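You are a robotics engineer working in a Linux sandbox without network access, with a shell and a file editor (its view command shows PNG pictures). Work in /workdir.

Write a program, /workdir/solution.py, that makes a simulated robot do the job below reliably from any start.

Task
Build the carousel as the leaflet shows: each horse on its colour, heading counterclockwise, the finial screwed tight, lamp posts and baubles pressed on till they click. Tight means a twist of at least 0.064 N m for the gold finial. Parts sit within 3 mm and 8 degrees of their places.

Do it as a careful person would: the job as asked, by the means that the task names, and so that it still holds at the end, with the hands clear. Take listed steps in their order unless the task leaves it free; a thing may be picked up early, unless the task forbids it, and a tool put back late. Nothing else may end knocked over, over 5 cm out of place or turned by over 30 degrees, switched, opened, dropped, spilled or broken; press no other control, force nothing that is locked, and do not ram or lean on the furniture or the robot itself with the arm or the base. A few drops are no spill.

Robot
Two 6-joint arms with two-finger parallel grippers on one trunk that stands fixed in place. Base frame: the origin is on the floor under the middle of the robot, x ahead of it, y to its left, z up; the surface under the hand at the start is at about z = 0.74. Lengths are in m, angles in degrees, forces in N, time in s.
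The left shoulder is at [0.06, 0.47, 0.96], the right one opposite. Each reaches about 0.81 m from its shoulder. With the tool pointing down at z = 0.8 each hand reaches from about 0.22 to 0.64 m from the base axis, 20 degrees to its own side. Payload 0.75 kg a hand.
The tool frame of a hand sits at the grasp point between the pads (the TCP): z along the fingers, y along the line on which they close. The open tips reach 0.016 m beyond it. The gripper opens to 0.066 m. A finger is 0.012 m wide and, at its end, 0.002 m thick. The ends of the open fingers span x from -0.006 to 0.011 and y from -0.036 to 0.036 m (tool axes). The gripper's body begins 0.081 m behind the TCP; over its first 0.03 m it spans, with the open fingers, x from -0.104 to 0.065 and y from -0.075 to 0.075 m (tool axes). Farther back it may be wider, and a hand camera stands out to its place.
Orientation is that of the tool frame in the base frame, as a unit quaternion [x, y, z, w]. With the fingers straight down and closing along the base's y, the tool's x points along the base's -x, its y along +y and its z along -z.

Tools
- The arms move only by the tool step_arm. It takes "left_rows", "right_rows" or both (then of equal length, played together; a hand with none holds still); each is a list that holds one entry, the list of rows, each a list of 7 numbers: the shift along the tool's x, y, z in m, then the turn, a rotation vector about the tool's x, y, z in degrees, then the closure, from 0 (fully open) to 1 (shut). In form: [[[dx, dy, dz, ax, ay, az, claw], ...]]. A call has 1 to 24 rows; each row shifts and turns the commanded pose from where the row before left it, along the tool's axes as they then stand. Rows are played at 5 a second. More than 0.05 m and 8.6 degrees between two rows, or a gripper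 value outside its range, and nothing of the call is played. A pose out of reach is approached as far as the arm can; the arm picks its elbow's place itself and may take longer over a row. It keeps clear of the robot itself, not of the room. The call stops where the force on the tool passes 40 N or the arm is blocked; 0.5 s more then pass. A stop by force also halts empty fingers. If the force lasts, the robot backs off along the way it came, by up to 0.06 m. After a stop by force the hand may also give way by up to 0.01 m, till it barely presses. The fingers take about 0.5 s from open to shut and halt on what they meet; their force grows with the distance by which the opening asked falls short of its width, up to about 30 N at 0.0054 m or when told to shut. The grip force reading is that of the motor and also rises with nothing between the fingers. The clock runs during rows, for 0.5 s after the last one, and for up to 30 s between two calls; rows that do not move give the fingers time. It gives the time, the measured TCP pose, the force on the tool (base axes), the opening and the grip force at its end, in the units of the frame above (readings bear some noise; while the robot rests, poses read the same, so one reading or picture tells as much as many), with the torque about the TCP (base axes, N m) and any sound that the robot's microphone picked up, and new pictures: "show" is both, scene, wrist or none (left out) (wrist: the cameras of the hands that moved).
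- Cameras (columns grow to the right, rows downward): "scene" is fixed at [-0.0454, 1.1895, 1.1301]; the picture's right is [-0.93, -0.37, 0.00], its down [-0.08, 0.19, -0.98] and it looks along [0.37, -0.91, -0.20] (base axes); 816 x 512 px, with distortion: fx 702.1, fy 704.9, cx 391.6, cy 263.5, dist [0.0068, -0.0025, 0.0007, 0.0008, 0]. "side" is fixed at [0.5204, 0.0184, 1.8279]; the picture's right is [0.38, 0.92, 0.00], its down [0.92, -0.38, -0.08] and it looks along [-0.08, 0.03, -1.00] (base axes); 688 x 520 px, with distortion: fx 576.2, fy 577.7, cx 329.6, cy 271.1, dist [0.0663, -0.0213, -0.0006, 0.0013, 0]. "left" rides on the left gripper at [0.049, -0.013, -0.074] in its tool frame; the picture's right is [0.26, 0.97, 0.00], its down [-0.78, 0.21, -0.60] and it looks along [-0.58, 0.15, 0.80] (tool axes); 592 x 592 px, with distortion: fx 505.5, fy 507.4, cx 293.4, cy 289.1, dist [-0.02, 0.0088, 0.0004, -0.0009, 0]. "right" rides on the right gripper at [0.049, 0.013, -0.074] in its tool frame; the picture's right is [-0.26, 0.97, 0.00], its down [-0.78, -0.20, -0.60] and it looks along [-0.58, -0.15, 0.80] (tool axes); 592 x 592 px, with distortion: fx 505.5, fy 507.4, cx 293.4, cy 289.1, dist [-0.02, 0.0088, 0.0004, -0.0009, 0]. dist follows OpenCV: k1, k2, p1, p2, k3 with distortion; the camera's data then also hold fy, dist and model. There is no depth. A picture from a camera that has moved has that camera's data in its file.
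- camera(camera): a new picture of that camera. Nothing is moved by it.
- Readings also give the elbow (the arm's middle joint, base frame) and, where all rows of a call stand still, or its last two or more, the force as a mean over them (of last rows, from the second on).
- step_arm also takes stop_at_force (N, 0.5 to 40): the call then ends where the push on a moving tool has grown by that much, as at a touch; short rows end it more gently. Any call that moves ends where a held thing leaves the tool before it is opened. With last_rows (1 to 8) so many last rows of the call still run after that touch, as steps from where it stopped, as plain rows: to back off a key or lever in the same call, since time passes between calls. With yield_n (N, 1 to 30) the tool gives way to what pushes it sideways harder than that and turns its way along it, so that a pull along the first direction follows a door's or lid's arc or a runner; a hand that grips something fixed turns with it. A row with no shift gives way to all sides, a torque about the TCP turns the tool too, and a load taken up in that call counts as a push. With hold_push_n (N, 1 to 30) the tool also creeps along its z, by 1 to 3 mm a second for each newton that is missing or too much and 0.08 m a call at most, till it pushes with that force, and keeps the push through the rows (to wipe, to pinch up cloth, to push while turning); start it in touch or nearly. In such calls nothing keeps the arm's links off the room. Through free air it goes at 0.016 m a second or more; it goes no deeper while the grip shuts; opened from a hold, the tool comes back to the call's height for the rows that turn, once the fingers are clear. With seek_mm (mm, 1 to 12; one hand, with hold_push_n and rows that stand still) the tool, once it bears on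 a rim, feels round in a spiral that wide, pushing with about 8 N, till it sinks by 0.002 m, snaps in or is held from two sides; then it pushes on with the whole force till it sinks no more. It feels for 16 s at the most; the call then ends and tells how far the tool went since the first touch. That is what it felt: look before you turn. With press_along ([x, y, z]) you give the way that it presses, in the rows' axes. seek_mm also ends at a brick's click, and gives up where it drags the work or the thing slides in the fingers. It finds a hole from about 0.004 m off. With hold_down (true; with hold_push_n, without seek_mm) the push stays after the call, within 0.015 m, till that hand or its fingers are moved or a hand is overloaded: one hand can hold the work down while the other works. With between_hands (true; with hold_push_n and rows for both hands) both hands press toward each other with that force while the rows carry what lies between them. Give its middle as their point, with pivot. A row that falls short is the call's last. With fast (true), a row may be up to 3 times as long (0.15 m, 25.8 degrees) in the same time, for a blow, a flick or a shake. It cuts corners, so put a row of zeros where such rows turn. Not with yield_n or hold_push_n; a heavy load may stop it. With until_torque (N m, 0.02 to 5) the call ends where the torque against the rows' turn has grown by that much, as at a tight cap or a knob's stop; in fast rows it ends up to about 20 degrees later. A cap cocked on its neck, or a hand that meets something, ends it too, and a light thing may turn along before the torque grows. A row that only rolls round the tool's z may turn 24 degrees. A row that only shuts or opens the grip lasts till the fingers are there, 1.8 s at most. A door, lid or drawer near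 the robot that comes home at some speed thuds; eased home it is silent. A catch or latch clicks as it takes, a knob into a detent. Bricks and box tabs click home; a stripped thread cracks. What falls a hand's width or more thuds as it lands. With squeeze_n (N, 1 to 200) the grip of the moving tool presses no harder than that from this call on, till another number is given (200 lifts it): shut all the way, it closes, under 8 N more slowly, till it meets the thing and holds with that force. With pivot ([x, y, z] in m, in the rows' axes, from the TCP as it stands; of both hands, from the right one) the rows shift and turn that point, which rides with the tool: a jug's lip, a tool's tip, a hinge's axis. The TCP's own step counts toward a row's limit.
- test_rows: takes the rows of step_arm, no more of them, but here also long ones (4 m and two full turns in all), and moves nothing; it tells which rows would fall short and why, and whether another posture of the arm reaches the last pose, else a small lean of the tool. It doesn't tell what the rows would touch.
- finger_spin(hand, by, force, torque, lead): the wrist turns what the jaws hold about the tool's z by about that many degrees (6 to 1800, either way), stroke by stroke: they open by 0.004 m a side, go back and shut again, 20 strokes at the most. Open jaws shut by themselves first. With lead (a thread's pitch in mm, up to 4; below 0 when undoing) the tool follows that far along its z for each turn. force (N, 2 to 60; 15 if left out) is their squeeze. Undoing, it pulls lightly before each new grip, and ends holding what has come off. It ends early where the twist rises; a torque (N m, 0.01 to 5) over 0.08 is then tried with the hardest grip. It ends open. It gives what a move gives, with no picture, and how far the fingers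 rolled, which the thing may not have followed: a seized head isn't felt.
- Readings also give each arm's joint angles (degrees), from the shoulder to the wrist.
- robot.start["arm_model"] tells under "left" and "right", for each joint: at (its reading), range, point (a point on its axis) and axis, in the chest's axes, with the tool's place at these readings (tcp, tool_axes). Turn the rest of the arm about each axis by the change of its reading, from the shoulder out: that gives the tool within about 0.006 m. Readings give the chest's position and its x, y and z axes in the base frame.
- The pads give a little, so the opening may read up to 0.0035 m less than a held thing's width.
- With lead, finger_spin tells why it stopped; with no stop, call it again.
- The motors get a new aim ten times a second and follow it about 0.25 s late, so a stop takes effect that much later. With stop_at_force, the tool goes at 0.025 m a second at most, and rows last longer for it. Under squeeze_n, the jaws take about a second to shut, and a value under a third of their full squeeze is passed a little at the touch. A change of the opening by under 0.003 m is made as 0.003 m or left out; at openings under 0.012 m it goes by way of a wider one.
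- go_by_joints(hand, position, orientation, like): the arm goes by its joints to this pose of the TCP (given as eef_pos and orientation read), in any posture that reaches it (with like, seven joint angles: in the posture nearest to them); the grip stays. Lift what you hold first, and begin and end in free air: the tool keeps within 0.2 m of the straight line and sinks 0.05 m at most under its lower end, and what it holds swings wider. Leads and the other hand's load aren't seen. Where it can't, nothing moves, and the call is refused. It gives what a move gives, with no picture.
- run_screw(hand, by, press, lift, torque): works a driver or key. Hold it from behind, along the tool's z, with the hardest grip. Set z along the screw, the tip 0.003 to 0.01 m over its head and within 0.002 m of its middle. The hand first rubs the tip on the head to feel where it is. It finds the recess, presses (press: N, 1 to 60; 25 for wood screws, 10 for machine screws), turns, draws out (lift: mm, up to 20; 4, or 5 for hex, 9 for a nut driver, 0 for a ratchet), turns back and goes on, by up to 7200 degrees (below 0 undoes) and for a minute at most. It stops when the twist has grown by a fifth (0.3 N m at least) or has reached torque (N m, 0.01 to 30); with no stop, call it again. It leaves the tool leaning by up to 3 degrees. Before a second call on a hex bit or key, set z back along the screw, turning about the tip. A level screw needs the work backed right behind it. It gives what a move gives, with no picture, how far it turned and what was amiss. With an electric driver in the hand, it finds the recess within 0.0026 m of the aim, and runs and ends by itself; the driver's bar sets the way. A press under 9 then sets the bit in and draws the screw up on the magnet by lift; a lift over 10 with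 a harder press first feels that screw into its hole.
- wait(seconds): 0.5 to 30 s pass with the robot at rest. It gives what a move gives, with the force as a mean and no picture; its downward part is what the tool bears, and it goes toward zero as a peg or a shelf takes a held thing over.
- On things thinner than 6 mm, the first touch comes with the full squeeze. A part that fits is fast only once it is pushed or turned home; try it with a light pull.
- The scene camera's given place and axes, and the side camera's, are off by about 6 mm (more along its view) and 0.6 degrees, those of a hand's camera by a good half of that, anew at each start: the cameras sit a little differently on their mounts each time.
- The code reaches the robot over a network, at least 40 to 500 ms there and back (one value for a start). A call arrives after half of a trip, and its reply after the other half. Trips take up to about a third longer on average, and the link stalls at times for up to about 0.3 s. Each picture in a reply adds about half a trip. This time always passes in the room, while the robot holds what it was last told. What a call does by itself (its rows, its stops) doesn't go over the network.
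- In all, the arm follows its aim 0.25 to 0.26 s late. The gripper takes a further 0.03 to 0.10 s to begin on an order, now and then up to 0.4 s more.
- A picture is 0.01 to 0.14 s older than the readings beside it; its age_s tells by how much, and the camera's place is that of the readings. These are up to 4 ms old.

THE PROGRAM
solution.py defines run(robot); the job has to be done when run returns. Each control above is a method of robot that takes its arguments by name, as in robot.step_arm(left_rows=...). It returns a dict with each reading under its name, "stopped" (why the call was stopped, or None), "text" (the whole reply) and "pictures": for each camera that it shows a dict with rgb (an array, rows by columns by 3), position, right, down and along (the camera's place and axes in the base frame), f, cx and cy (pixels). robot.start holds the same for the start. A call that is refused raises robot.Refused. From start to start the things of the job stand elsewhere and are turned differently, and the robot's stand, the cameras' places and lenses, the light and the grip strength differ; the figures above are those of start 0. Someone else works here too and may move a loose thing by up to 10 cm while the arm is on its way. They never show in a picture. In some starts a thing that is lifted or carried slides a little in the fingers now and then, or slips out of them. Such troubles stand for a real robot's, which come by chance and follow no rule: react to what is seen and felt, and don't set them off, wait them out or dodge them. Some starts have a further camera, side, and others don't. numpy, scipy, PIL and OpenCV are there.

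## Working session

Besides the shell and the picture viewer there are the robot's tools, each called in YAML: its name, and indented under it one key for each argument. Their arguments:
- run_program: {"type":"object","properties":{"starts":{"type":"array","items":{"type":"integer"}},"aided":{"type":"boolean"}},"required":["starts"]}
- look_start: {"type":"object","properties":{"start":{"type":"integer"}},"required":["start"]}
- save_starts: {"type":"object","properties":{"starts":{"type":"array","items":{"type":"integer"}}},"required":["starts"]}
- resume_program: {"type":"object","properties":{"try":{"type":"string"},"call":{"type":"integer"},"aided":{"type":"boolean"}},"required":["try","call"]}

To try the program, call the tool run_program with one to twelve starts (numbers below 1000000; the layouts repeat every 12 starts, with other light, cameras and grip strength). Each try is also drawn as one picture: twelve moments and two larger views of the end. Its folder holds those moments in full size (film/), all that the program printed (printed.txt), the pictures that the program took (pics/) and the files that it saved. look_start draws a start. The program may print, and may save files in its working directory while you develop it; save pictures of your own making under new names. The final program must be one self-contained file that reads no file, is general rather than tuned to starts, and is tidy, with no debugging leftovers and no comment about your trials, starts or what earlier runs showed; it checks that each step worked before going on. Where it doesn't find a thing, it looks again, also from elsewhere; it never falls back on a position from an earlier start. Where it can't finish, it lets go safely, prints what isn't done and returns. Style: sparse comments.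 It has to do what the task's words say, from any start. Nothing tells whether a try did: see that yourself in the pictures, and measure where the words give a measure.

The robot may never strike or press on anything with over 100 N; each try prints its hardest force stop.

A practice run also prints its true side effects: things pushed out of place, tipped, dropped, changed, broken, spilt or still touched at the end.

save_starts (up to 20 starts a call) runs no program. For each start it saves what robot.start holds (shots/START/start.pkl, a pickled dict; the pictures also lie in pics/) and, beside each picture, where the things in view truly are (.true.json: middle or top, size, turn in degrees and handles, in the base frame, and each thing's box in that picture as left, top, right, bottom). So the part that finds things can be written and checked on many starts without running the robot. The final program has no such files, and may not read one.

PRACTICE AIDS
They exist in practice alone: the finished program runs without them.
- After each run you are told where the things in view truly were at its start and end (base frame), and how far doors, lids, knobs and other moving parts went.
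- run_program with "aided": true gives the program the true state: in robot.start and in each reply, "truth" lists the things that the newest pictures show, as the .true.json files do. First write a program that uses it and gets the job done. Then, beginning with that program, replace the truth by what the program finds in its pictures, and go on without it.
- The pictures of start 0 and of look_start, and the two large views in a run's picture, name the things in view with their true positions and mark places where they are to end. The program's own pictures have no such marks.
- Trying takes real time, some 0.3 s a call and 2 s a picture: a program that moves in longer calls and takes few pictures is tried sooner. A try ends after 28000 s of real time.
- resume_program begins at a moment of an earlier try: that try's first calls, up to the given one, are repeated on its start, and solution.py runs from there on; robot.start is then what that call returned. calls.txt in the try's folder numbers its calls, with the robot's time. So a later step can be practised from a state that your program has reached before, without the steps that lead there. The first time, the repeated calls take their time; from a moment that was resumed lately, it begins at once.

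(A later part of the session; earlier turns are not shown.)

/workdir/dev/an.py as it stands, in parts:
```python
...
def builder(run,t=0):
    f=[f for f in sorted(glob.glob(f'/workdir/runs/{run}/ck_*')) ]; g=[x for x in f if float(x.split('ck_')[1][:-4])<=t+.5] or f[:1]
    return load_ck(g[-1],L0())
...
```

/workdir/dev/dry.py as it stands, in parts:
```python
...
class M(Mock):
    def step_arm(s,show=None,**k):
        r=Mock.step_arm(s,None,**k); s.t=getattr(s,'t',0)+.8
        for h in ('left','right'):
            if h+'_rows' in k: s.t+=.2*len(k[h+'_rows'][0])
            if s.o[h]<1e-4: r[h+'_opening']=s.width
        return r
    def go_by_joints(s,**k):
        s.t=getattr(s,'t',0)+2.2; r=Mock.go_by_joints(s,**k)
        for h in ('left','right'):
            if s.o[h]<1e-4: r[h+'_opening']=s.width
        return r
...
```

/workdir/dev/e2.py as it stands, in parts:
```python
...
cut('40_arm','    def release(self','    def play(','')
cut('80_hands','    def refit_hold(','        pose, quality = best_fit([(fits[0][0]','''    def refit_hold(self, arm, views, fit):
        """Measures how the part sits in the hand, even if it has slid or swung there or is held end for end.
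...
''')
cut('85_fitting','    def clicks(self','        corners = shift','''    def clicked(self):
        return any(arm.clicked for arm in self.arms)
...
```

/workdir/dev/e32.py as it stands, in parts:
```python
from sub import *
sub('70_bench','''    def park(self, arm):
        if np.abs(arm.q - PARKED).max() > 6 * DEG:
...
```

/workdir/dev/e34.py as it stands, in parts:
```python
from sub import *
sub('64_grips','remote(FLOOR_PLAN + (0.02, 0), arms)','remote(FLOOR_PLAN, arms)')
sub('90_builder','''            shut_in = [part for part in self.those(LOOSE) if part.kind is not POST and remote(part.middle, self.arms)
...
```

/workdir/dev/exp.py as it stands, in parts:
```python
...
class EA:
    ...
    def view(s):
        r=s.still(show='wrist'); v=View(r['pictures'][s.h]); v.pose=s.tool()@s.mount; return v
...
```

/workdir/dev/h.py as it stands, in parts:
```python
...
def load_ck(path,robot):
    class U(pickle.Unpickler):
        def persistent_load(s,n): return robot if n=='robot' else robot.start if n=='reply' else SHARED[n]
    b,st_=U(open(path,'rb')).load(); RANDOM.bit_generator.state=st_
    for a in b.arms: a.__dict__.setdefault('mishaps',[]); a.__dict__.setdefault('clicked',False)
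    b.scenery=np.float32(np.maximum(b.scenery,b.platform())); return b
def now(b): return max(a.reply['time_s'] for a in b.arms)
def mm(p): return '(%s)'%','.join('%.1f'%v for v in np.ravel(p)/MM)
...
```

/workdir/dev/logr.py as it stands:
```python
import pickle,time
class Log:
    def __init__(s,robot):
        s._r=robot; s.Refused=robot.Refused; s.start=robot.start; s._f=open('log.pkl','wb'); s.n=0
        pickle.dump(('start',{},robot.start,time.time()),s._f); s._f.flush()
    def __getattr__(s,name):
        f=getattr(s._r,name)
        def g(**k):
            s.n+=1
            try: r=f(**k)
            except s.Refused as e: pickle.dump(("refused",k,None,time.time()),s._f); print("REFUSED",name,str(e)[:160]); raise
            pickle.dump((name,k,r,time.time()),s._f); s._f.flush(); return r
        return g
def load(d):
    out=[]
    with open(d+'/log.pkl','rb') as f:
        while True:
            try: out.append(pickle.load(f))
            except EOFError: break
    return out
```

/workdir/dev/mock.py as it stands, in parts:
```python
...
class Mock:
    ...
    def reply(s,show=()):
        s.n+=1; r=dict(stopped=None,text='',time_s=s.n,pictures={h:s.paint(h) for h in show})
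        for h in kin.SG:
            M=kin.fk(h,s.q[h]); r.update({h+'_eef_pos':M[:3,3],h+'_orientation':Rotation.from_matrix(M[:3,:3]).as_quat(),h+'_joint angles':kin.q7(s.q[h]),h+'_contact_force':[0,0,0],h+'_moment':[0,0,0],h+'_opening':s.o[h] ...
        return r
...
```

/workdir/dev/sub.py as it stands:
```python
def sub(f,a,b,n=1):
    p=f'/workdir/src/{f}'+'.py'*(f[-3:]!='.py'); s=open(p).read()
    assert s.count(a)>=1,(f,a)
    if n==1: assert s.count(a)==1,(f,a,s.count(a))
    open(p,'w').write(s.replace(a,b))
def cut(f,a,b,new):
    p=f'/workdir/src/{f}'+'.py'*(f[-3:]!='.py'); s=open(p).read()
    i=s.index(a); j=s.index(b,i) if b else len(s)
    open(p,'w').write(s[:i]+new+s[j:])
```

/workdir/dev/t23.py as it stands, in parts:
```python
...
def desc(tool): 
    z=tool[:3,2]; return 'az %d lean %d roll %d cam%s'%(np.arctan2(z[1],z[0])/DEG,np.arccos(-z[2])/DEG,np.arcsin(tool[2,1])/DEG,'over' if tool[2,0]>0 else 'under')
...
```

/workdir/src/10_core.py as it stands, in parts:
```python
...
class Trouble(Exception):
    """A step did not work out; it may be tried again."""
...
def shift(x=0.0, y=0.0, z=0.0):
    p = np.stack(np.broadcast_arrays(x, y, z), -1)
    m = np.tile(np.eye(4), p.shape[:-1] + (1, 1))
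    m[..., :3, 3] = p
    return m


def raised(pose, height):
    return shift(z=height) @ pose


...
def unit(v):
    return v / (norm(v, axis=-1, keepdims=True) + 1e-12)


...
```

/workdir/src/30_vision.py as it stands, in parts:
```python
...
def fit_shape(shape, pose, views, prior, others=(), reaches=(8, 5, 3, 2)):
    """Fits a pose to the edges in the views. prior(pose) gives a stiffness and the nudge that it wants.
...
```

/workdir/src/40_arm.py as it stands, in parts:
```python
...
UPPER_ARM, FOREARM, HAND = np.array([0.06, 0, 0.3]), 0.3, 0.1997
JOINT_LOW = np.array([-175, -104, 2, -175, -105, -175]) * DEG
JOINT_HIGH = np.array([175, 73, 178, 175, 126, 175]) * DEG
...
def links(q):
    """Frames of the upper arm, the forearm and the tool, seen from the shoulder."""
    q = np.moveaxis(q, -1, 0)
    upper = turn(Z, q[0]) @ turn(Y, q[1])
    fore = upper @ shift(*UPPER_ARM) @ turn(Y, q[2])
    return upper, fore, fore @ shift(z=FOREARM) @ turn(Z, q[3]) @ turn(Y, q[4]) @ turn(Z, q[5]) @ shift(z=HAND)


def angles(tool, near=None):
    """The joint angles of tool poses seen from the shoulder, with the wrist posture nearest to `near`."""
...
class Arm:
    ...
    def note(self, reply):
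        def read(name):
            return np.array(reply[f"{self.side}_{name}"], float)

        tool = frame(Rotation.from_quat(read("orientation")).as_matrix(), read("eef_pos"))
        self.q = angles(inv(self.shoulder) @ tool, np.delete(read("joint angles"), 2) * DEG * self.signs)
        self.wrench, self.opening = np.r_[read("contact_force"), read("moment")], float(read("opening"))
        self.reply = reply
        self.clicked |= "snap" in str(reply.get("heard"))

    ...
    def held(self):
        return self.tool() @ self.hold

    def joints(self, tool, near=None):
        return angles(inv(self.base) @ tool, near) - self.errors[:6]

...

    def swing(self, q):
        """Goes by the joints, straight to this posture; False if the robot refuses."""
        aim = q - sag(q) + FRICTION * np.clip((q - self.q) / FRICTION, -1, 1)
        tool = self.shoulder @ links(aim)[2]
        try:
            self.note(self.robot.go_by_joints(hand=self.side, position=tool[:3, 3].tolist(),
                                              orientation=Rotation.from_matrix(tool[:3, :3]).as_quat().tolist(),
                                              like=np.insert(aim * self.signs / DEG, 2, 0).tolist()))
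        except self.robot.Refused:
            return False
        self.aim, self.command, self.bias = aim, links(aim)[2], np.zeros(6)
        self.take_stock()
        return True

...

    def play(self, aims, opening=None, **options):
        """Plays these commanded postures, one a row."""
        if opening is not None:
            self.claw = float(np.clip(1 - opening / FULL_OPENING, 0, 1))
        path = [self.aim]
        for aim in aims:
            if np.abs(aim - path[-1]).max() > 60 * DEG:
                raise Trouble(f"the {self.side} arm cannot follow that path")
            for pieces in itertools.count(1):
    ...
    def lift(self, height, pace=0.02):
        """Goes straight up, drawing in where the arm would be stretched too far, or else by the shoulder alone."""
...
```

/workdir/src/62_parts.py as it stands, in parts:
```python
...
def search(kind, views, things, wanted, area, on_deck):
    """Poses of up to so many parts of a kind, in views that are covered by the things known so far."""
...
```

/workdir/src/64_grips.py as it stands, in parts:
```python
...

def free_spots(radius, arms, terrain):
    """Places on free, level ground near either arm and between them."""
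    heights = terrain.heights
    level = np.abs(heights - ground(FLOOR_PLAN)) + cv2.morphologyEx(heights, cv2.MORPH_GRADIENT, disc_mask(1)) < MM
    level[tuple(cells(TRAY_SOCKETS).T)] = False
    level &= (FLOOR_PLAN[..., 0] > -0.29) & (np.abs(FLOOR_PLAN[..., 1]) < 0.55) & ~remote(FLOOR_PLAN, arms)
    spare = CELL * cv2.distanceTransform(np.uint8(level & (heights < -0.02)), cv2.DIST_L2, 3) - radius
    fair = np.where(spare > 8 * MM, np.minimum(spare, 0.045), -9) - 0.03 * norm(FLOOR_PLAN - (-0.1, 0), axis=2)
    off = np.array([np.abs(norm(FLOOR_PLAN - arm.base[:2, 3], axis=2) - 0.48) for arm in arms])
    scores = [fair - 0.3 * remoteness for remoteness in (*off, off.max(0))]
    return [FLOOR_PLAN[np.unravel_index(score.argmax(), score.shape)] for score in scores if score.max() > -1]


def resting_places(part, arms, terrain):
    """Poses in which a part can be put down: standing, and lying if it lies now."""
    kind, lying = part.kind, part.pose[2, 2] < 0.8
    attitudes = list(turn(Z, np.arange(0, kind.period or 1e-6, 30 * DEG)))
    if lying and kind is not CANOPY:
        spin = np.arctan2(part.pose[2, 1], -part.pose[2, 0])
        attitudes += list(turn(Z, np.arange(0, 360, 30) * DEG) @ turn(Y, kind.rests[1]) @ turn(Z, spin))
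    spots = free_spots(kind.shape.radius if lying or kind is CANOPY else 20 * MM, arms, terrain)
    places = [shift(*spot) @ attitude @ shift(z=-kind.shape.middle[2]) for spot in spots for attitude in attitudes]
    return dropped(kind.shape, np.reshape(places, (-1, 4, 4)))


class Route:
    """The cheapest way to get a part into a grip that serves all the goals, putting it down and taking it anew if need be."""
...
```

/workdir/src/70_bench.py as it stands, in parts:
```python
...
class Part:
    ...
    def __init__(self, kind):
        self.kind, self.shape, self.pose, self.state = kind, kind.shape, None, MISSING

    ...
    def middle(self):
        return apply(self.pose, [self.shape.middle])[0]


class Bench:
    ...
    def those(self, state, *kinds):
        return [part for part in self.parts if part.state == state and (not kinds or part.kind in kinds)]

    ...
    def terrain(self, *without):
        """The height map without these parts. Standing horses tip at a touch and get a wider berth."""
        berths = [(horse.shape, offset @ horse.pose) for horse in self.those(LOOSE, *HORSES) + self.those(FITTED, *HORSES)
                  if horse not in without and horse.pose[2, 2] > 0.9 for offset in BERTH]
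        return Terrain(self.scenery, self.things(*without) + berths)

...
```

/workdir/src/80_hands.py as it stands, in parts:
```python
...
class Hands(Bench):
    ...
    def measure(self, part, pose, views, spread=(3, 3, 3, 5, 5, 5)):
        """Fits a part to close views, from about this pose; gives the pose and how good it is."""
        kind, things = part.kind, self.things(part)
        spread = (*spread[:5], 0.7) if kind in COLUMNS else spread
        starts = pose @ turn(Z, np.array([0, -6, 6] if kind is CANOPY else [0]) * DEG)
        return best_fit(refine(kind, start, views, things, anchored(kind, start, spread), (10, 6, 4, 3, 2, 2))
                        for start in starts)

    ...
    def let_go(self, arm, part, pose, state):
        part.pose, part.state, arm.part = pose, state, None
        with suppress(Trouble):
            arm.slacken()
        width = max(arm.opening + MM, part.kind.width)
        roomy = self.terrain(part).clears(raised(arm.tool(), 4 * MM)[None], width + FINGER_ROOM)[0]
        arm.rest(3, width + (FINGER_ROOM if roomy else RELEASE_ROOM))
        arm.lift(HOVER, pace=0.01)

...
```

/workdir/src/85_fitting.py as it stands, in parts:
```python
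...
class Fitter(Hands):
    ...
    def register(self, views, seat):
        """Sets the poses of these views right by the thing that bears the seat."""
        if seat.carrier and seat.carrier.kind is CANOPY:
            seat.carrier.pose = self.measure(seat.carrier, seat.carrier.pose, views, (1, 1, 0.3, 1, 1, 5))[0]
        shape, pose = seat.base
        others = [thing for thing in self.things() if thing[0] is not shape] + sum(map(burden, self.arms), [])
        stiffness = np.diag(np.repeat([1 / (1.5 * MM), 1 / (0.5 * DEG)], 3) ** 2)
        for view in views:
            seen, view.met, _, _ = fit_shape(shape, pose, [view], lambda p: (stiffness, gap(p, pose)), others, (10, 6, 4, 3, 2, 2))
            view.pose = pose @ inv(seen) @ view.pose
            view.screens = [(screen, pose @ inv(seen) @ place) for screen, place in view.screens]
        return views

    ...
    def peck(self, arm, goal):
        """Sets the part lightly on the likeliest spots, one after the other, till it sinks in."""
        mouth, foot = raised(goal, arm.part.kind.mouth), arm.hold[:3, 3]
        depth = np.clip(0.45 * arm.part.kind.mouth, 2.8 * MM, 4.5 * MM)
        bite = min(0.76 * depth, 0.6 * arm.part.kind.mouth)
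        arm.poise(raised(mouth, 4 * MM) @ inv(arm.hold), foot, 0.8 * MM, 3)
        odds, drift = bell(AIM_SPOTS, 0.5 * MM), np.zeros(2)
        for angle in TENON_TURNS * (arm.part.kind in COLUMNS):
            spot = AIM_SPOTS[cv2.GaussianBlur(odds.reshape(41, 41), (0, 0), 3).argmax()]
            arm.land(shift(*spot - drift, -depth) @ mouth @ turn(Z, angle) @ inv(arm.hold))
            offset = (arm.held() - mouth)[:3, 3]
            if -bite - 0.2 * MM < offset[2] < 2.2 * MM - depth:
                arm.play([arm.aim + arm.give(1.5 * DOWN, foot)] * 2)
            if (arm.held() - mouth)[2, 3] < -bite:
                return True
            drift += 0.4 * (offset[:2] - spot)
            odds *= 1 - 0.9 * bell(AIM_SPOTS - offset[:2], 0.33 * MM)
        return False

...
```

```bash
cd /workdir; cat src/62_parts.py src/60_deck.py; grep -h -B1 -A3 "peck" runs/033_start143/ev.txt | awk '$1>600 && $1<790' | cut -c1-150 | tail -32
```

```text
# ---------------------------------------------------------------- finding the parts

class Kind:
    """A sort of part. `period` is the turn about its axis after which it is the same (0: round), `rests` are the
    tilts at which it stands or lies, `mouth` is how deep it goes into or onto its place, `grip` is the height and
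    width of the piece that the fingers take, and `pinches` are height, width, least and greatest skew of the odd
    grips that do for moving it."""

    def __init__(self, name, shape, colour, period, rests, mouth, grip, pinches=()):
        self.name, self.shape, self.colour = name, shape, colour
        self.period, self.rests, self.mouth = period * DEG, np.array(rests) * DEG, mouth * MM
        self.grip_height, self.width = np.array(grip) * MM
        self.pinches = np.reshape(pinches, (-1, 4)) * (MM, MM, DEG, DEG)


POST = Kind("lamp post", post_shape(), GOLD, 0, (0, 90, 90, 90, 70, 110), 5.3, (34, 13.4),
            [(4, 13.6, 0, 25), (32, 13.4, 0, 25), (38, 13.4, 0, 25), (23, 46, 78, 90)])
BAUBLE = Kind("bauble", bauble_shape(), PURPLE, 0, (0, 84, 84, 84, 50, 138, 180), 4.8, (12.5, 16),
              [(14.3, 16.3, 0, 30), (14.3, 16.3, 30, 90)])
FINIAL = Kind("finial", finial_shape(), GOLD, 0, (0, 86, 86, 108), 2, (8, 24), [(6, 24, 0, 25), (22, 15.6, 0, 30)])
LOWER = Kind("lower column", column_shape(TEAL), TEAL, 90, (0, 90, 90, 180), 10, (43, 34), [(30, 34, 0, 15), (17, 34, 0, 15)])
UPPER = Kind("upper column", column_shape(WHITE), WHITE, 90, (0, 90), 10, (43, 34), [(30, 34, 0, 15)])
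CANOPY = Kind("canopy", canopy_shape(), PINK, 90, (0, 0, 8), 54, (38, 30))
HORSES = [Kind(f"{name} horse", horse_shape(colour), colour, 360, (0, 90), 10, (81, 4))
          for name, colour in zip(("purple", "white", "pink", "teal"), PATCHES)]
HORSE_RESTS = np.array([(0, 0), (0, 180), (90, 90), (90, -90), (90, 180), (73, 0)]) * DEG
COLUMNS = LOWER, UPPER
# The squat parts look much the same however they are turned about these points.
BULKS = {BAUBLE: shift(z=11.5 * MM), FINIAL: shift(z=6.3 * MM)}
SEARCH_ORDER = [CANOPY, HORSES[0], HORSES[2], HORSES[3], LOWER, UPPER, HORSES[1], BAUBLE, FINIAL, POST]
SEARCH_AREA = np.dstack([FLOOR_PLAN, ground(FLOOR_PLAN)])[1::3, 1::3]


def facing(period, pose, goal):
    """The goal, turned about its axis by whole periods (0: by any angle) to be nearest to this attitude."""
    angle = np.arctan2(*(inv(goal) @ pose)[1::-1, 0])
    return goal @ turn(Z, period * round(angle / period) if period else angle)


def socketed(poses):
    return (norm(poses[..., None, :2, 3] - TRAY_SOCKETS, axis=-1).min(-1) < 8 * MM) & (poses[..., 2, 2] > 0.99)


def dropped(shape, poses):
    """The poses lowered or raised till the shape touches the ground or the floor of a socket."""
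    points = apply(poses, shape.tips)
    return shift(z=(ground(points) - points[..., 2]).max(1) - SOCKET_DEPTH * socketed(poses)) @ poses


def likeness(shape, poses, views, count=90):
    """For each pose, how well the pictures show the shape's colours there and not beside it; 1 at best."""
    owner = shape.owner[:count]
    points, colours = apply(poses, shape.points[:count]), shape.colours[owner]
    normals = shape.normals[owner] @ np.swapaxes(poses[:, :3, :3], 1, 2)
    agreed, seen = np.zeros((2, 2, len(poses)))
    for view in views:
        facing = (unit(view.pose[:3, 3] - points) * normals).sum(-1)
        pixels = view.project(np.array([points, points + 3 * MM * normals]))
        weight = np.clip([3 * facing, 1.6 - 4 * np.abs(facing)], 0, 1) * view.shows(pixels) * (colours < OTHER)
        agreed, seen = agreed + (view.share(pixels, colours) * weight).sum(2), seen + weight.sum(2)
    inside, beside = agreed / (seen + 0.02 * len(owner) * (1 + len(views)))
    return inside - 0.6 * beside


def best_views(point, views, count):
    """The nearest views that show this point."""
    showing = [v for v in views if v.shows(v.project(point + 0.008 * np.eye(4, 3, -1))).any()]
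    return sorted(showing, key=lambda v: norm(v.pose[:3, 3] - point))[:count]


def poll(points, views, colours):
    """The share of the views that show one of these colours at each point."""
    votes, voters = 0, 0.4
    for view in views:
        pixels = view.project(points)
        shown = view.shows(pixels) & (unit(view.pose[:3, 3] - points)[..., 2] > 0.35)
        votes, voters = votes + sum(view.share(pixels, colour) for colour in colours) * shown, voters + shown
    return np.float32(votes / voters)


def disc_mask(radius):
    return cv2.getStructuringElement(cv2.MORPH_ELLIPSE, (2 * radius + 1,) * 2)


def colour_spots(colour, views, area, count):
    """Places above these cells of the search area where the views agree on a colour; white counts only near gold."""
    points = SEARCH_AREA[area] + np.array([7, 17, 30, 46])[:, None, None] * (0, 0, MM)
    votes = np.zeros((len(points), *area.shape), np.float32)
    votes[:, area] = np.maximum(poll(points, views, [colour]) - 0.5 * poll(points, views, [WOOD, GREY]), 0)
    if colour == WHITE:
        gold = np.zeros_like(votes[0])
        gold[area] = poll(points, views, [GOLD]).max(0)
        votes *= np.minimum(cv2.dilate(gold, disc_mask(6)) / 0.4, 1)
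    votes = np.array([cv2.GaussianBlur(layer, (0, 0), 0.6) for layer in votes])
    top = votes.max(0)
    peaks = (top >= cv2.dilate(top, disc_mask(3))) & (top > 0.12) & area
    return points[votes.argmax(0)[peaks], np.flatnonzero(peaks[area])][np.argsort(-top[peaks])[:count]]


def guess_poses(kind, spot, views, count=400):
    """Resting poses of a part about this spot that look most like the pictures, and the best likeness."""
    shape = kind.shape
    spins, tilts = RANDOM.uniform(0, 2 * np.pi, (2, count)), RANDOM.choice(kind.rests, count)
    if kind in HORSES:
        tilts, spins[1] = RANDOM.choice(HORSE_RESTS, count).T
    poses = turn(Z, spins[0]) @ turn(Y, tilts) @ turn(Z, spins[1])
    anchors = RANDOM.choice(shape.points[shape.colours[shape.owner] == kind.colour], (count, 2)).mean(1)
    poses[:, :3, 3] = spot - apply(poses, anchors[:, None])[:, 0]
    poses = dropped(shape, poses)
    scores = likeness(shape, poses, views, 50)
    return poses[np.argsort(-scores)[:32]], scores.max()


def climb(shape, poses, views):
    """Slides and turns each pose on the ground toward more likeness, keeping fewer and fewer of them."""
    for size, keep in ((1, 24), (0.8, 16), (0.7, 10), (0.5, 6), (0.35, 4), (0.25, 3)):
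        steps = size * RANDOM.normal(0, 1, (3, len(poses), 200 // len(poses)))
        steps[:, :, 0] = 0
        middles = apply(poses, shape.middle[None])
        tries = shift(*steps[:2] * (2.5 * MM + shape.radius / 25)) @ shift(*middles.T).swapaxes(0, 1) @ turn(
            Z, steps[2] * 7 * MM / shape.radius) @ shift(*-middles.T).swapaxes(0, 1) @ poses[:, None]
        tries = dropped(shape, tries.reshape(-1, 4, 4))
        scores = likeness(shape, tries, views).reshape(len(poses), -1)
        best = np.argsort(-scores.max(1))[:keep]
        poses = tries.reshape(len(poses), -1, 4, 4)[best, scores[best].argmax(1)]
    return poses, scores[best].max(1)


def anchored(kind, start, spread=(5, 5, 5, 10, 10, 10), axes=None):
    """A prior for fit_shape that holds a part near the pose `start`, with this spread in mm and degrees
    along and about the frame `axes`, or about the part's middle."""
    middle = shift(*kind.shape.middle)
    axes = shift(*(start @ middle)[:3, 3]) if axes is None else axes
    spread = np.array(spread) * np.repeat([MM, DEG], 3)

    def prior(pose):
        lever = np.eye(6)
        lever[:3, 3:] = np.cross(axes[:3, 3] - (pose @ middle)[:3, 3], np.eye(3))
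        root = np.kron(np.eye(2), axes[:3, :3].T) @ lever / spread[:, None]
        stiffness = root.T @ root
        if not kind.period:
            stiffness[3:, 3:] += 1e6 * np.outer(pose[:3, 2], pose[:3, 2])
        return stiffness, gap(pose @ middle, start @ middle)
    return prior


def best_fit(fits):
    return max(fits, key=lambda fit: fit[1])


def search(kind, views, things, wanted, area, on_deck):
    """Poses of up to so many parts of a kind, in views that are covered by the things known so far."""
    found, guesses, shape = [], [], kind.shape
    for spot in colour_spots(kind.colour, views, area, 10 + 3 * wanted):
        near = best_views(spot, views, 5)
        if near:
            guesses.append((*guess_poses(kind, spot, near, 1500 if kind in HORSES else 400), near))
    guesses.sort(key=lambda guess: -guess[1])
    fits = []
    for poses, _, near in guesses[:5 + 2 * wanted]:
        poses, scores = climb(shape, poses, near)
        if scores[0] > 0.2:
            starts = [poses[0], *(p for p in poses[1:] if norm(p[:3, 2] - poses[0][:3, 2]) > 0.4)]
            fits += [refine(kind, right_way_round(kind, start, near), near, things)
                     for start in starts + look_alikes(kind, poses[0])]
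    for pose, quality in sorted(fits, key=lambda fit: -fit[1]):
        good = quality > 0.55 and pose[2, 3] > TRAY_Z / 2 if on_deck else quality > 0.35
        if len(found) < wanted and good and not any(overlap(shape, pose, shape, other) for other in found):
            found.append(pose)
    return found


def look_alikes(kind, pose):
    """Poses that are easily taken for this one."""
    if kind in BULKS:
        turns = [turn(Z, heading * DEG) @ turn(Y, tilt) for tilt in np.unique(kind.rests)
                 for heading in range(0, 360, 45 if np.sin(tilt) > 0.1 else 360)]
        return list(dropped(kind.shape, shift(*(pose @ BULKS[kind])[:3, 3]) @ turns @ inv(BULKS[kind])))
    if kind is POST and abs(pose[2, 2]) < 0.85 or kind in HORSES:
        middle = apply(pose, kind.shape.middle[None])[0]
        return [shift(*middle) @ turn(Z, np.pi) @ shift(*-middle) @ pose]
    if kind is UPPER and pose[2, 2] < 0.85:
        barrel = apply(pose, [BARREL.middle])[0]
        return list(shift(*barrel) @ turn(Z, np.array([-25, 25, 155, 180, 205]) * DEG) @ shift(*-barrel) @ pose)
    return [pose @ turn(Z, 45 * DEG)] if kind is CANOPY else []


def right_way_round(kind, pose, views):
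    """A part's pose, end for end if it is the lower column and the views show its pale tenon at the other end."""
    def paleness(pose):
        points, total = apply(pose, np.c_[disc(4), [10] * 16] * MM), 0
        for view in views:
            pixels = view.project(points)
            weight = np.clip(unit(points - view.pose[:3, 3]) @ pose[:3, 2] - 0.15, 0, 0.5) * view.shows(pixels)
            total += weight @ (view.share(pixels, PALE) + view.share(pixels, WOOD) - 0.4)
        return total

    other = pose @ shift(z=60 * MM) @ turn(X, np.pi)
    return dropped(kind.shape, other[None])[0] if kind is LOWER and paleness(other) > paleness(pose) + 0.3 else pose


def refine(kind, start, views, things, prior=None, reaches=(7, 4, 3, 2)):
    """Fits a part's edges; gives the pose and how good it is, from 0 to 1."""
    near = [(shape, pose) for shape, pose in things if norm(pose[:3, 3] - start[:3, 3]) < 0.3]
    pose, met, _, _ = fit_shape(kind.shape, start, views[:4], prior or anchored(kind, start), near, reaches)
    return pose, np.sqrt(met * max(likeness(kind.shape, pose[None], views, 300)[0], 0))


def squared(kind, pose, views, others, trust):
    """A column's pose, turned about its axis till its square ends lie on edges in the pictures.

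    `trust` favours the turn that it has."""
    key = Shape([(corners, index % OTHER) for index, (corners, _) in enumerate(key_faces(kind.colour))])
    turns = np.arange(-45, 45)[:, None] * DEG
    poses = pose @ turn(Z, turns[:, 0])
    scores = np.zeros(len(poses))
    for view in views:
        shade = cv2.GaussianBlur(np.log(np.float32(view.rgb) + 20), (0, 0), 0.7)
        for index, turned in enumerate(poses):
            points, normals, _ = view.outline(key, turned, [(BARREL, pose), *others], 1.5)
            if len(points):
                a, b = (cv2.remap(shade, np.float32(view.project(points) + k * normals)[None], None, cv2.INTER_LINEAR)[0]
                        for k in (-1, 1))
                scores[index] += (np.sqrt(norm(a - b, axis=1).clip(0, 0.4)) - 0.22).sum()
    return poses[np.argmax(cv2.GaussianBlur(scores[:, None], (0, 0), 1.2)[:, 0] * (1 + trust * bell(turns, 6 * DEG)))]


def overlap(shape, pose, other, other_pose):
    """Whether two shapes stand in the same place."""
    distances = cKDTree(apply(other_pose, other.points)).query(apply(pose, shape.points[:200]))[0]
    return (distances < 2.5 * MM).mean() > 0.2

# ---------------------------------------------------------------- finding the deck

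def deck_pattern(yaw, step):
    """Weights for the colours of the deck's top as seen from above, turned by yaw."""
    xy = np.moveaxis(np.mgrid[-26:27, -26:27], 0, -1).reshape(-1, 2) * step
    eye = np.array([0, 0, 2.0])
    colour = cast(eye, unit(np.c_[xy, 0 * xy[:, 0]] - eye), [(DECK, turn(Z, yaw))])[1].reshape(53, 53)
    top = (colour >= 0) & (colour != HOLE)
    return {c: np.float32((colour == c) / (colour == c).sum() - (c != WOOD) * 2 * (top & (colour != c)) / top.sum())
            for c in (WOOD, PURPLE, TEAL, PINK)}


def spot_deck(view, span, yaws, step=3 * MM):
    """Where the deck's colours fit best, as a pose, or None."""
    half = round(span / step) + 26
    xy = np.moveaxis(np.mgrid[-half:half + 1, -half:half + 1], 0, -1) * step
    pixels = view.project(np.dstack([xy, 0 * xy[..., 0]]))
    maps = {c: np.float32(view.share(pixels, c) * view.holds(pixels)) for c in (WOOD, PURPLE, TEAL, PINK)}
    best, pose = 1.7, None
    for yaw in yaws:
        score = sum(cv2.matchTemplate(maps[c], weights, cv2.TM_CCORR) for c, weights in deck_pattern(yaw, step).items())
        if score.max() > best:
            i, j = np.unravel_index(score.argmax(), score.shape)
            best, pose = score.max(), shift(*xy[i + 26, j + 26]) @ turn(Z, yaw)
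    return pose


def sight_deck(view, guess=None, others=()):
    """Measures the camera's pose against the deck and adds it to the arm's calibration."""
    start = np.eye(4) if guess is None else guess
    stiffness = np.diag(np.repeat([1 / 0.02, 1 / (4 * DEG)], 3) ** 2)
    reaches = (4, 3, 2) if guess is None else (14, 10, 7, 5, 3, 2, 2)
    pose, met, count, firmness = fit_shape(DECK, start, [view], lambda p: (stiffness, gap(p, start)), others, reaches)
    if met < 0.55 or met * count < 40:
        return None
    camera = inv(pose) @ view.pose
    lever = np.eye(6)
    lever[:3, 3:] = -np.cross(camera[:3, 3] - DECK.middle, np.eye(3))
    return camera, lever.T @ (firmness - 0.9 * stiffness) @ lever
 604 t1299  view_of -> upper
 604 t1299  inspect -> (0.5,-0.3,0.1) [ 0.2 -0.2 -0. ] [true-(0.5,1.1,0.2) tilt0 yaw90 vs tilt0 yaw90]
 649 t1400  line_up -> az 61 lean 38 roll 0 camunder [true-(0.4,1.1,0.3) tilt0 yaw-88 vs tilt0 yaw2]
 653 t1411  peck -> True (-0.8,-0.4,50.4)
 660 t1422  sink -> True (2.3,0.4,-1.1)
 668 t1436  view_of -> canopy [true-(1.6,0.1,0.2) tilt0 yaw-87 vs tilt0 yaw2]
 668 t1436  inspect -> (0.5,-0.0,0.3) [-0.   0.1  0. ] [true-(1.0,0.1,-0.1) tilt0 yaw-87 vs tilt0 yaw2]
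 695 t1488  line_up -> az -64 lean 54 roll 0 camunder [true-(-0.5,-0.0,-0.2) tilt0 yaw71 vs tilt0 yaw10]
 699 t1500  peck -> True (-0.9,-0.1,0.5)
 706 t1514  line_up -> az -63 lean 54 roll 1 camunder [true-(0.1,0.3,-0.2) tilt1 yaw71 vs tilt0 yaw10]
 715 t1538  peck -> False (-0.0,-1.5,11.4)
 721 t1550  line_up -> az -63 lean 54 roll 0 camunder [true-(0.5,0.9,0.1) tilt5 yaw72 vs tilt6 yaw10]
 730 t1574  peck -> False (0.7,-0.5,9.4)
 736 t1585  line_up -> az -61 lean 60 roll 2 camunder [true-(2.7,-1.3,3.1) tilt3 yaw73 vs tilt2 yaw11]
 745 t1610  peck -> False (-0.5,-0.7,6.4)
 752 t1624  line_up -> az -63 lean 56 roll 0 camunder [true-(0.7,-0.8,1.5) tilt6 yaw73 vs tilt4 yaw11]
 761 t1649  peck -> False (0.2,0.6,6.8)
 767 t1658  line_up -> az -64 lean 59 roll -2 camunder [true-(0.2,-0.7,1.4) tilt11 yaw72 vs tilt10 yaw11]
 771 t1666  TROUBLE the finial does not go in @ build persist step set_in enter
 771 t1666 recover 
```

```bash
cd /workdir/dev; cat sub.py; cat > e100.py <<'E'
from sub import *
sub('40_arm',"""        self.q = angles(inv(self.shoulder) @ tool, np.delete(read("joint angles"), 2) * DEG * self.signs)
""","""        joints = np.delete(read("joint angles"), 2) * DEG * self.signs
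        self.q, self.locked = angles(inv(self.shoulder) @ tool, joints), joints[2] < STRAIGHT_ELBOW
""")
sub('40_arm',"""JOINT_LOW = np""","""STRAIGHT_ELBOW = np.arctan2(UPPER_ARM[0], UPPER_ARM[2])
JOINT_LOW = np""")
cut('40_arm',"    def swing(self, q):","    def play(self",'''    def send(self, aim):
        """Commands a posture, to be reached by the joints; False if the robot refuses."""
        tool = self.shoulder @ links(aim)[2]
        try:
            self.note(self.robot.go_by_joints(hand=self.side, position=tool[:3, 3].tolist(),
                                              orientation=Rotation.from_matrix(tool[:3, :3]).as_quat().tolist(),
                                              like=np.insert(aim * self.signs / DEG, 2, 0).tolist()))
        except self.robot.Refused:
            return False
        self.aim, self.command, self.bias = aim, links(aim)[2], np.zeros(6)
        return True

    def swing(self, q):
        """Goes by the joints, straight to this posture; False if the robot refuses."""
        sent = self.send(q - sag(q) + FRICTION * np.clip((q - self.q) / FRICTION, -1, 1))
        if sent:
            self.take_stock()
        return sent

    def unlock(self):
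        """Frees an elbow that has gone past straight: high up, with the wrist folded to its stop, it has to bend."""
        high = np.r_[self.q[0], min(self.q[1], 20 * DEG), self.q[2:]]
        folded = [np.r_[high[:2], bend * DEG, 0, JOINT_HIGH[4], high[5]] for bend in (12, 25, 50)]
        for aim in (*np.linspace(self.q, high, 3)[1:], *np.linspace(high, folded[0], 4)[1:-1], *folded):
            self.send(aim)

    def take_stock(self):
        """Raises Trouble if the last move lost the part, was stopped or locked the elbow."""
        stop, part = self.reply["stopped"], self.part
        if stop:
            self.aim, self.command = self.q, links(self.q)[2]
        if part and (self.opening < MM or "left the tool" in str(stop)):
            part.pose, part.state, self.part = self.held(), MISSING, None
            raise Trouble(f"the {part.kind.name} slipped out of the hand")
        if stop:
            self.mishaps.append(self.q)
            raise Trouble(f"the {self.side} arm was stopped")
        if self.locked:
            self.mishaps.append(self.aim)
            self.unlock()
            raise Trouble(f"the {self.side} elbow went past straight")

''')
sub('85_fitting','''        """Sets the part lightly on the likeliest spots, one after the other, till it sinks in."""
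        mouth, foot = raised(goal, arm.part.kind.mouth), arm.hold[:3, 3]
        depth = np.clip(0.45 * arm.part.kind.mouth, 2.8 * MM, 4.5 * MM)
        bite = min(0.76 * depth, 0.6 * arm.part.kind.mouth)
''','''        """Sets the part lightly on the likeliest spots, one after the other, till it sinks in.

        The finial is set down only once, as its thread could catch on the way to the next spot."""
        kind, foot = arm.part.kind, arm.hold[:3, 3]
        mouth, depth = raised(goal, kind.mouth), np.clip(0.45 * kind.mouth, 2.8 * MM, 4.5 * MM)
        bite = min(0.76 * depth, 0.6 * kind.mouth)
''')
sub('85_fitting',"        for angle in TENON_TURNS * (arm.part.kind in COLUMNS):","        for angle in [0] if kind is FINIAL else TENON_TURNS * (kind in COLUMNS):")
sub('85_fitting',"""            seat.carrier.pose = self.measure(seat.carrier, seat.carrier.pose, views, (1, 1, 0.3, 1, 1, 5))[0]
""","""            pose, quality = self.measure(seat.carrier, seat.carrier.pose, views, (1, 1, 0.3, 1, 1, 5))
            if quality < 0.25:
                raise Trouble("the canopy is not to be seen in its place")
            seat.carrier.pose = pose
""")
sub('85_fitting',"seen, view.met, _, _ = fit_shape(shape, pose, [view], lambda p: (stiffness, gap(p, pose)), others, (10, 6, 4, 3, 2, 2))","seen = fit_shape(shape, pose, [view], lambda p: (stiffness, gap(p, pose)), others, (10, 6, 4, 3, 2, 2))[0]")
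sub('64_grips','''def free_spots(radius, arms, terrain):
    """Places on free, level ground near either arm and between them."""''','''def free_spots(radius, arms, terrain, whim=0.0):
    """Places on free, level ground near either arm and between them; `whim` varies the choice."""''')
sub('64_grips','''    off = np.array(''','''    fair += whim * cv2.resize(RANDOM.normal(size=(20, 36)), fair.shape[::-1], interpolation=cv2.INTER_CUBIC)
    off = np.array(''')
sub('64_grips','''    """Poses in which a part can be put down: standing, and lying if it lies now."""''','''    """Poses in which a part can be put down: standing, and lying if it lies now.

    For a part that has been put down again and again, other spots are tried."""''')
sub('64_grips','''    spots = free_spots(kind.shape.radius if lying or kind is CANOPY else 20 * MM, arms, terrain)
''','''    radius = kind.shape.radius if lying or kind is CANOPY else 20 * MM
    spots = free_spots(radius, arms, terrain, 4 * MM * np.clip(part.moves - 2, 0, 4))
''')
sub('70_bench',"self.kind, self.shape, self.pose, self.state = kind, kind.shape, None, MISSING","self.kind, self.shape, self.pose, self.state, self.moves = kind, kind.shape, None, MISSING, 0")
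sub('80_hands',"""        part.pose, part.state, arm.part = pose, state, None
""","""        part.pose, part.state, arm.part = pose, state, None
        part.moves += 1
""")
E
python3 e100.py; grep -n "\.met" *.py | head -3; cat x.py | head -60
```

```text
def sub(f,a,b,n=1):
    p=f'/workdir/src/{f}'+'.py'*(f[-3:]!='.py'); s=open(p).read()
    assert s.count(a)>=1,(f,a)
    if n==1: assert s.count(a)==1,(f,a,s.count(a))
    open(p,'w').write(s.replace(a,b))
def cut(f,a,b,new):
    p=f'/workdir/src/{f}'+'.py'*(f[-3:]!='.py'); s=open(p).read()
    i=s.index(a); j=s.index(b,i) if b else len(s)
    open(p,'w').write(s[:i]+new+s[j:])
e100.py:69:sub('85_fitting',"seen, view.met, _, _ = fit_shape(shape, pose, [view], lambda p: (stiffness, gap(p, pose)), others, (10, 6, 4, 3, 2, 2))","seen = fit_shape(shape, pose, [view], lambda p: (stiffness, gap(p, pose)), others, (10, 6, 4, 3, 2, 2))[0]")
from known import *
from logr import Log
Y0={0:.1,2:.1,7:.1,1:-.1,3:-.1,10:-.1,11:-.1}
def which(robot):
    keys=json.load(open('/workdir/dev/keys.json'))
    return int(min(keys,key=lambda k:norm(np.array(keys[k])-robot.start['left_eef_pos'])))
def setup(robot,cls):
    sys.stdout=open('out.txt','w',buffering=1)
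    s=which(robot); b=fill(cls(Log(robot)),s); b.O=np.array([.525,Y0.get(s,0),.79]); hook(b); return b
def callers(skip=('play','rest','glide','swing','swing_far','travel','move','<lambda>','<genexpr>','<listcomp>','note','n2','r2')):
    f=sys._getframe(1); out=[]
    while f and len(out)<2:
        if f.f_code.co_name not in skip: out.append(f.f_code.co_name)
        f=f.f_back
    return '/'.join(out[::-1])
def hook(b):
    import lib
    note,ref=Arm.note,lib.refine
    def n2(arm,reply):
        note(arm,reply); st(b,arm,callers())
    Arm.note=n2
    def r2(kind,start,views,things,*a,**k):
        pose,q=ref(kind,start,views,things,*a,**k); who=callers()
        if 'search' not in who:
            g=gap(start,pose); print('    refine',who,kind.name,'q%.2f'%q,np.round(pose[:3,3]/MM,1),'tilt',np.round(pose[:2,2]/DEG,1),'change',np.round(g[:3]/MM,1),np.round(g[3:]/DEG,1),[round(getattr(v,'met',0),2) for v in views])
            cv2.imwrite('o%04d.jpg'%b.robot.n,np.hstack([overlay(v,[(kind.shape,pose)],size=360,pad=30) for v in views[:3]]))
        return pose,q
    lib.refine=r2
def truth(b,arm,name,near):
    T=[t for t in arm.reply.get('truth') or [] if t['name']==name]
    if not T: return None
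    t=min(T,key=lambda t:norm(np.array(t['centre'])-b.O-near)); return (np.array(t['centre'])-b.O)/MM,t['tilt'],t['yaw']
def st(b,arm,tag):
    r=arm.reply; s='%3d t%.0f %s %s op%.1f g%.0f F%s'%(b.robot.n,r['time_s'],tag,arm.side[0],arm.opening/MM,r[arm.side+'_grip_force'],np.round(arm.wrench[:3],0))
    if arm.part:
        p=arm.tool()@arm.hold; s+=' part %s tilt %s'%(np.round(p[:3,3]/MM,1),np.round(p[:2,2]/DEG,1))
    else: s+=' tool %s'%np.round(arm.tool()[:3,3]/MM,1)
    if r['stopped']: s+=' STOP '+str(r['stopped'])
    extra=[k for k in r if r[k] is not None and not k.startswith(('left','right','chest')) and k not in('time_s','stopped','text','pictures','truth')]
    if extra: s+=' '+str({k:r[k] for k in extra})
    print(s)
def desc(tool): 
    z=tool[:3,2]; return 'az %d lean %d roll %d cam%s'%(np.arctan2(z[1],z[0])/DEG,np.arccos(-z[2])/DEG,np.arcsin(tool[2,1])/DEG,'over' if tool[2,0]>0 else 'under')
def checkpoint(b,tag):
    S=dict(layout=b.layout,O=b.O,parts=[(p.pose,p.fitted) for p in b.parts],arms=[(a.aim,a.bias,a.claw,a.hold,a.part and b.parts.index(a.part),a.run) for a in b.arms],n=b.robot.n)
    pickle.dump(S,open(f'/workdir/dev/ck_{b.layout}_{tag}.pkl','wb')); print('CHECKPOINT',tag,b.robot.n)
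def restore(robot,cls,s,tag):
    sys.stdout=open('out.txt','w',buffering=1)
    S=pickle.load(open(f'/workdir/dev/ck_{s}_{tag}.pkl','rb')); b=offline(s,cls); b.robot=Log(robot); b.O=S['O']; b.robot.n=S['n']
    for p,c in zip(b.parts,S['parts']): p.pose,p.fitted=c
    for a,c in zip(b.arms,S['arms']):
        a.robot=b.robot; a.note(robot.start); a.aim,a.bias,a.claw,a.hold,i,a.run=c; a.command=links(a.aim)[2]; a.part=None if i is None else b.parts[i]
    hook(b); return b
```

```bash
cd /workdir/dev; cat > t109.py <<'E'
import glob,re,numpy as np
Q=[]
for f in sorted(glob.glob('/workdir/runs/03[1-3]_*/out.txt')):
    q=[]; n=0
    for l in open(f):
        if 'refine' in l and 'canopy' in l and 'measure' in l: q.append(float(re.search(r' q([0-9.]+)',l)[1]))
        else:
            if len(q)>=3: Q.append((max(q[:3]),f.split('/')[3],n))
            q=[]
            if l.split() and l.split()[0].isdigit(): n=l.split()[0]
Q.sort(); print(len(Q),Q[:14],np.percentile([q[0] for q in Q],[5,25,50]))
E
python3 t109.py
sed -i 's/a.__dict__.setdefault(.clicked.,False)/&; a.__dict__.setdefault("locked",False)/; s/^    b.scenery=np.float32(np.maximum(b.scenery,b.platform())); return b/    for p in b.parts: p.__dict__.setdefault("moves",0)\n&/' h.py
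cat > t110.py <<'E'
from an import *
b=builder('033_start134',388.4)
part=min(b.those(LOOSE,POST),key=lambda p:norm(p.middle[:2]-(-.045,-.401)))
goals=STEPS[0][2][None]; terrain=b.terrain(part); arms=b.arms; kind=POST
for part.moves in (2,3,3,4,4,5,5,6,6,6,6):
    r=Route(part,goals,arms,terrain); print(part.moves,'%.1f'%r.cost,r.arm.side,desc(r.tool),[mm(p[:2,3]) for p in r.places if p[2,2]>.9])
E
python3 t110.py
```

```text
526 [(0.0, '033_start143', '1054'), (0.0, '033_start143', '1102'), (0.0, '033_start143', '859'), (0.01, '033_start143', '945'), (0.02, '033_start143', '1064'), (0.02, '033_start143', '875'), (0.02, '033_start143', '925'), (0.02, '033_start143', '980'), (0.04, '033_start143', '891'), (0.04, '033_start143', '998'), (0.05, '033_start143', '1110'), (0.05, '033_start143', '1127'), (0.06, '033_start143', '1017'), (0.06, '033_start143', '1033')] [0.5125 0.61   0.65  ]
2 5.7 right az 170 lean 0 roll 0 camover ['(-244.5,-57.5)', '(-45.0,-401.0)', '(-238.5,-83.0)']
3 4.9 right az 0 lean 14 roll 0 camunder ['(-231.0,5.5)', '(-45.0,-402.5)', '(-238.5,-83.0)']
3 4.6 right az 0 lean 14 roll 0 camunder ['(-241.5,-29.0)', '(-45.0,-401.0)', '(-238.5,-83.0)']
4 5.7 right az 170 lean 0 roll 0 camover ['(-244.5,-57.5)', '(-105.0,-410.0)', '(-238.5,-83.0)']
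4 5.1 right az 0 lean 14 roll 0 camover ['(-232.5,11.5)', '(-112.5,-399.5)', '(-238.5,-83.0)']
5 7.3 right az 170 lean 0 roll 0 camover ['(-238.5,-15.5)', '(-112.5,-422.0)', '(-240.0,-21.5)']
5 6.3 right az -179 lean 14 roll 0 camunder ['(-60.0,449.5)', '(-51.0,-416.0)', '(-211.5,-93.5)']
6 4.9 right az 170 lean 0 roll 0 camover ['(-244.5,-57.5)', '(-153.0,-386.0)', '(-241.5,-69.5)']
6 4.9 right az 0 lean 14 roll 0 camunder ['(-231.0,5.5)', '(-154.5,-192.5)', '(-216.0,-92.0)']
6 6.1 right az 170 lean 0 roll 0 camover ['(-216.0,106.0)', '(-69.0,-459.5)', '(-244.5,-92.0)']
6 5.2 right az -179 lean 14 roll 0 camunder ['(-141.0,10.0)', '(-45.0,-401.0)', '(-204.0,-96.5)']
```

```bash
cd /workdir/dev; sed -i 's/^Q.sort();/Q=[q for q in Q if "143" not in q[1]]; Q.sort();/; s/Q\[:14\]/Q[:5]/' t109.py; python3 t109.py; cat > stub_elbow2.py <<'E'
import sys,os
sys.path.insert(0,'/workdir/dev')
from h import *
def run(robot):
    s=int(os.getcwd().split('start')[-1]); rng=np.random.default_rng(s)
    arm=Arm(robot,'right' if s%2 else 'left'); t0=time.time(); n=0
    while time.time()-t0<400 and n<7:
        arm.send(rng.uniform((-20,20,16,-70,20,-170),(20,40,22,70,90,170))*DEG)
        if not arm.locked:
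            tool=links(arm.q)[2]; v=tool[:3,:3].T@unit((links(arm.q)[1]@shift(z=FOREARM))[:3,3])*.03
            arm.note(robot.step_arm(**{arm.side+'_rows':[[[*v.tolist(),*(unit(rng.normal(size=3))*25).tolist(),0.]]*2]},fast=True))
        if arm.locked:
            arm.send(arm.q+np.array([0,-10,25,0,-10,0])*DEG)
        if arm.locked:
            a=arm.reply[arm.side+'_joint angles']; n+=1
            try: arm.take_stock()
            except Trouble as t: print(a,'->',arm.reply[arm.side+'_joint angles'],arm.locked,end=' ')
            try: arm.lift(HOVER/2); arm.swing(PARKED); print(np.abs(arm.q-PARKED).max()//DEG)
            except Trouble as t: print(t)
E
cp stub_elbow2.py ../solution.py
```

```text
497 [(0.45, '031_start111', '1471'), (0.46, '033_start135', '1054'), (0.5, '032_start121', '1204'), (0.51, '033_start134', '2006'), (0.52, '033_start135', '1049')] [0.57 0.62 0.65]
```

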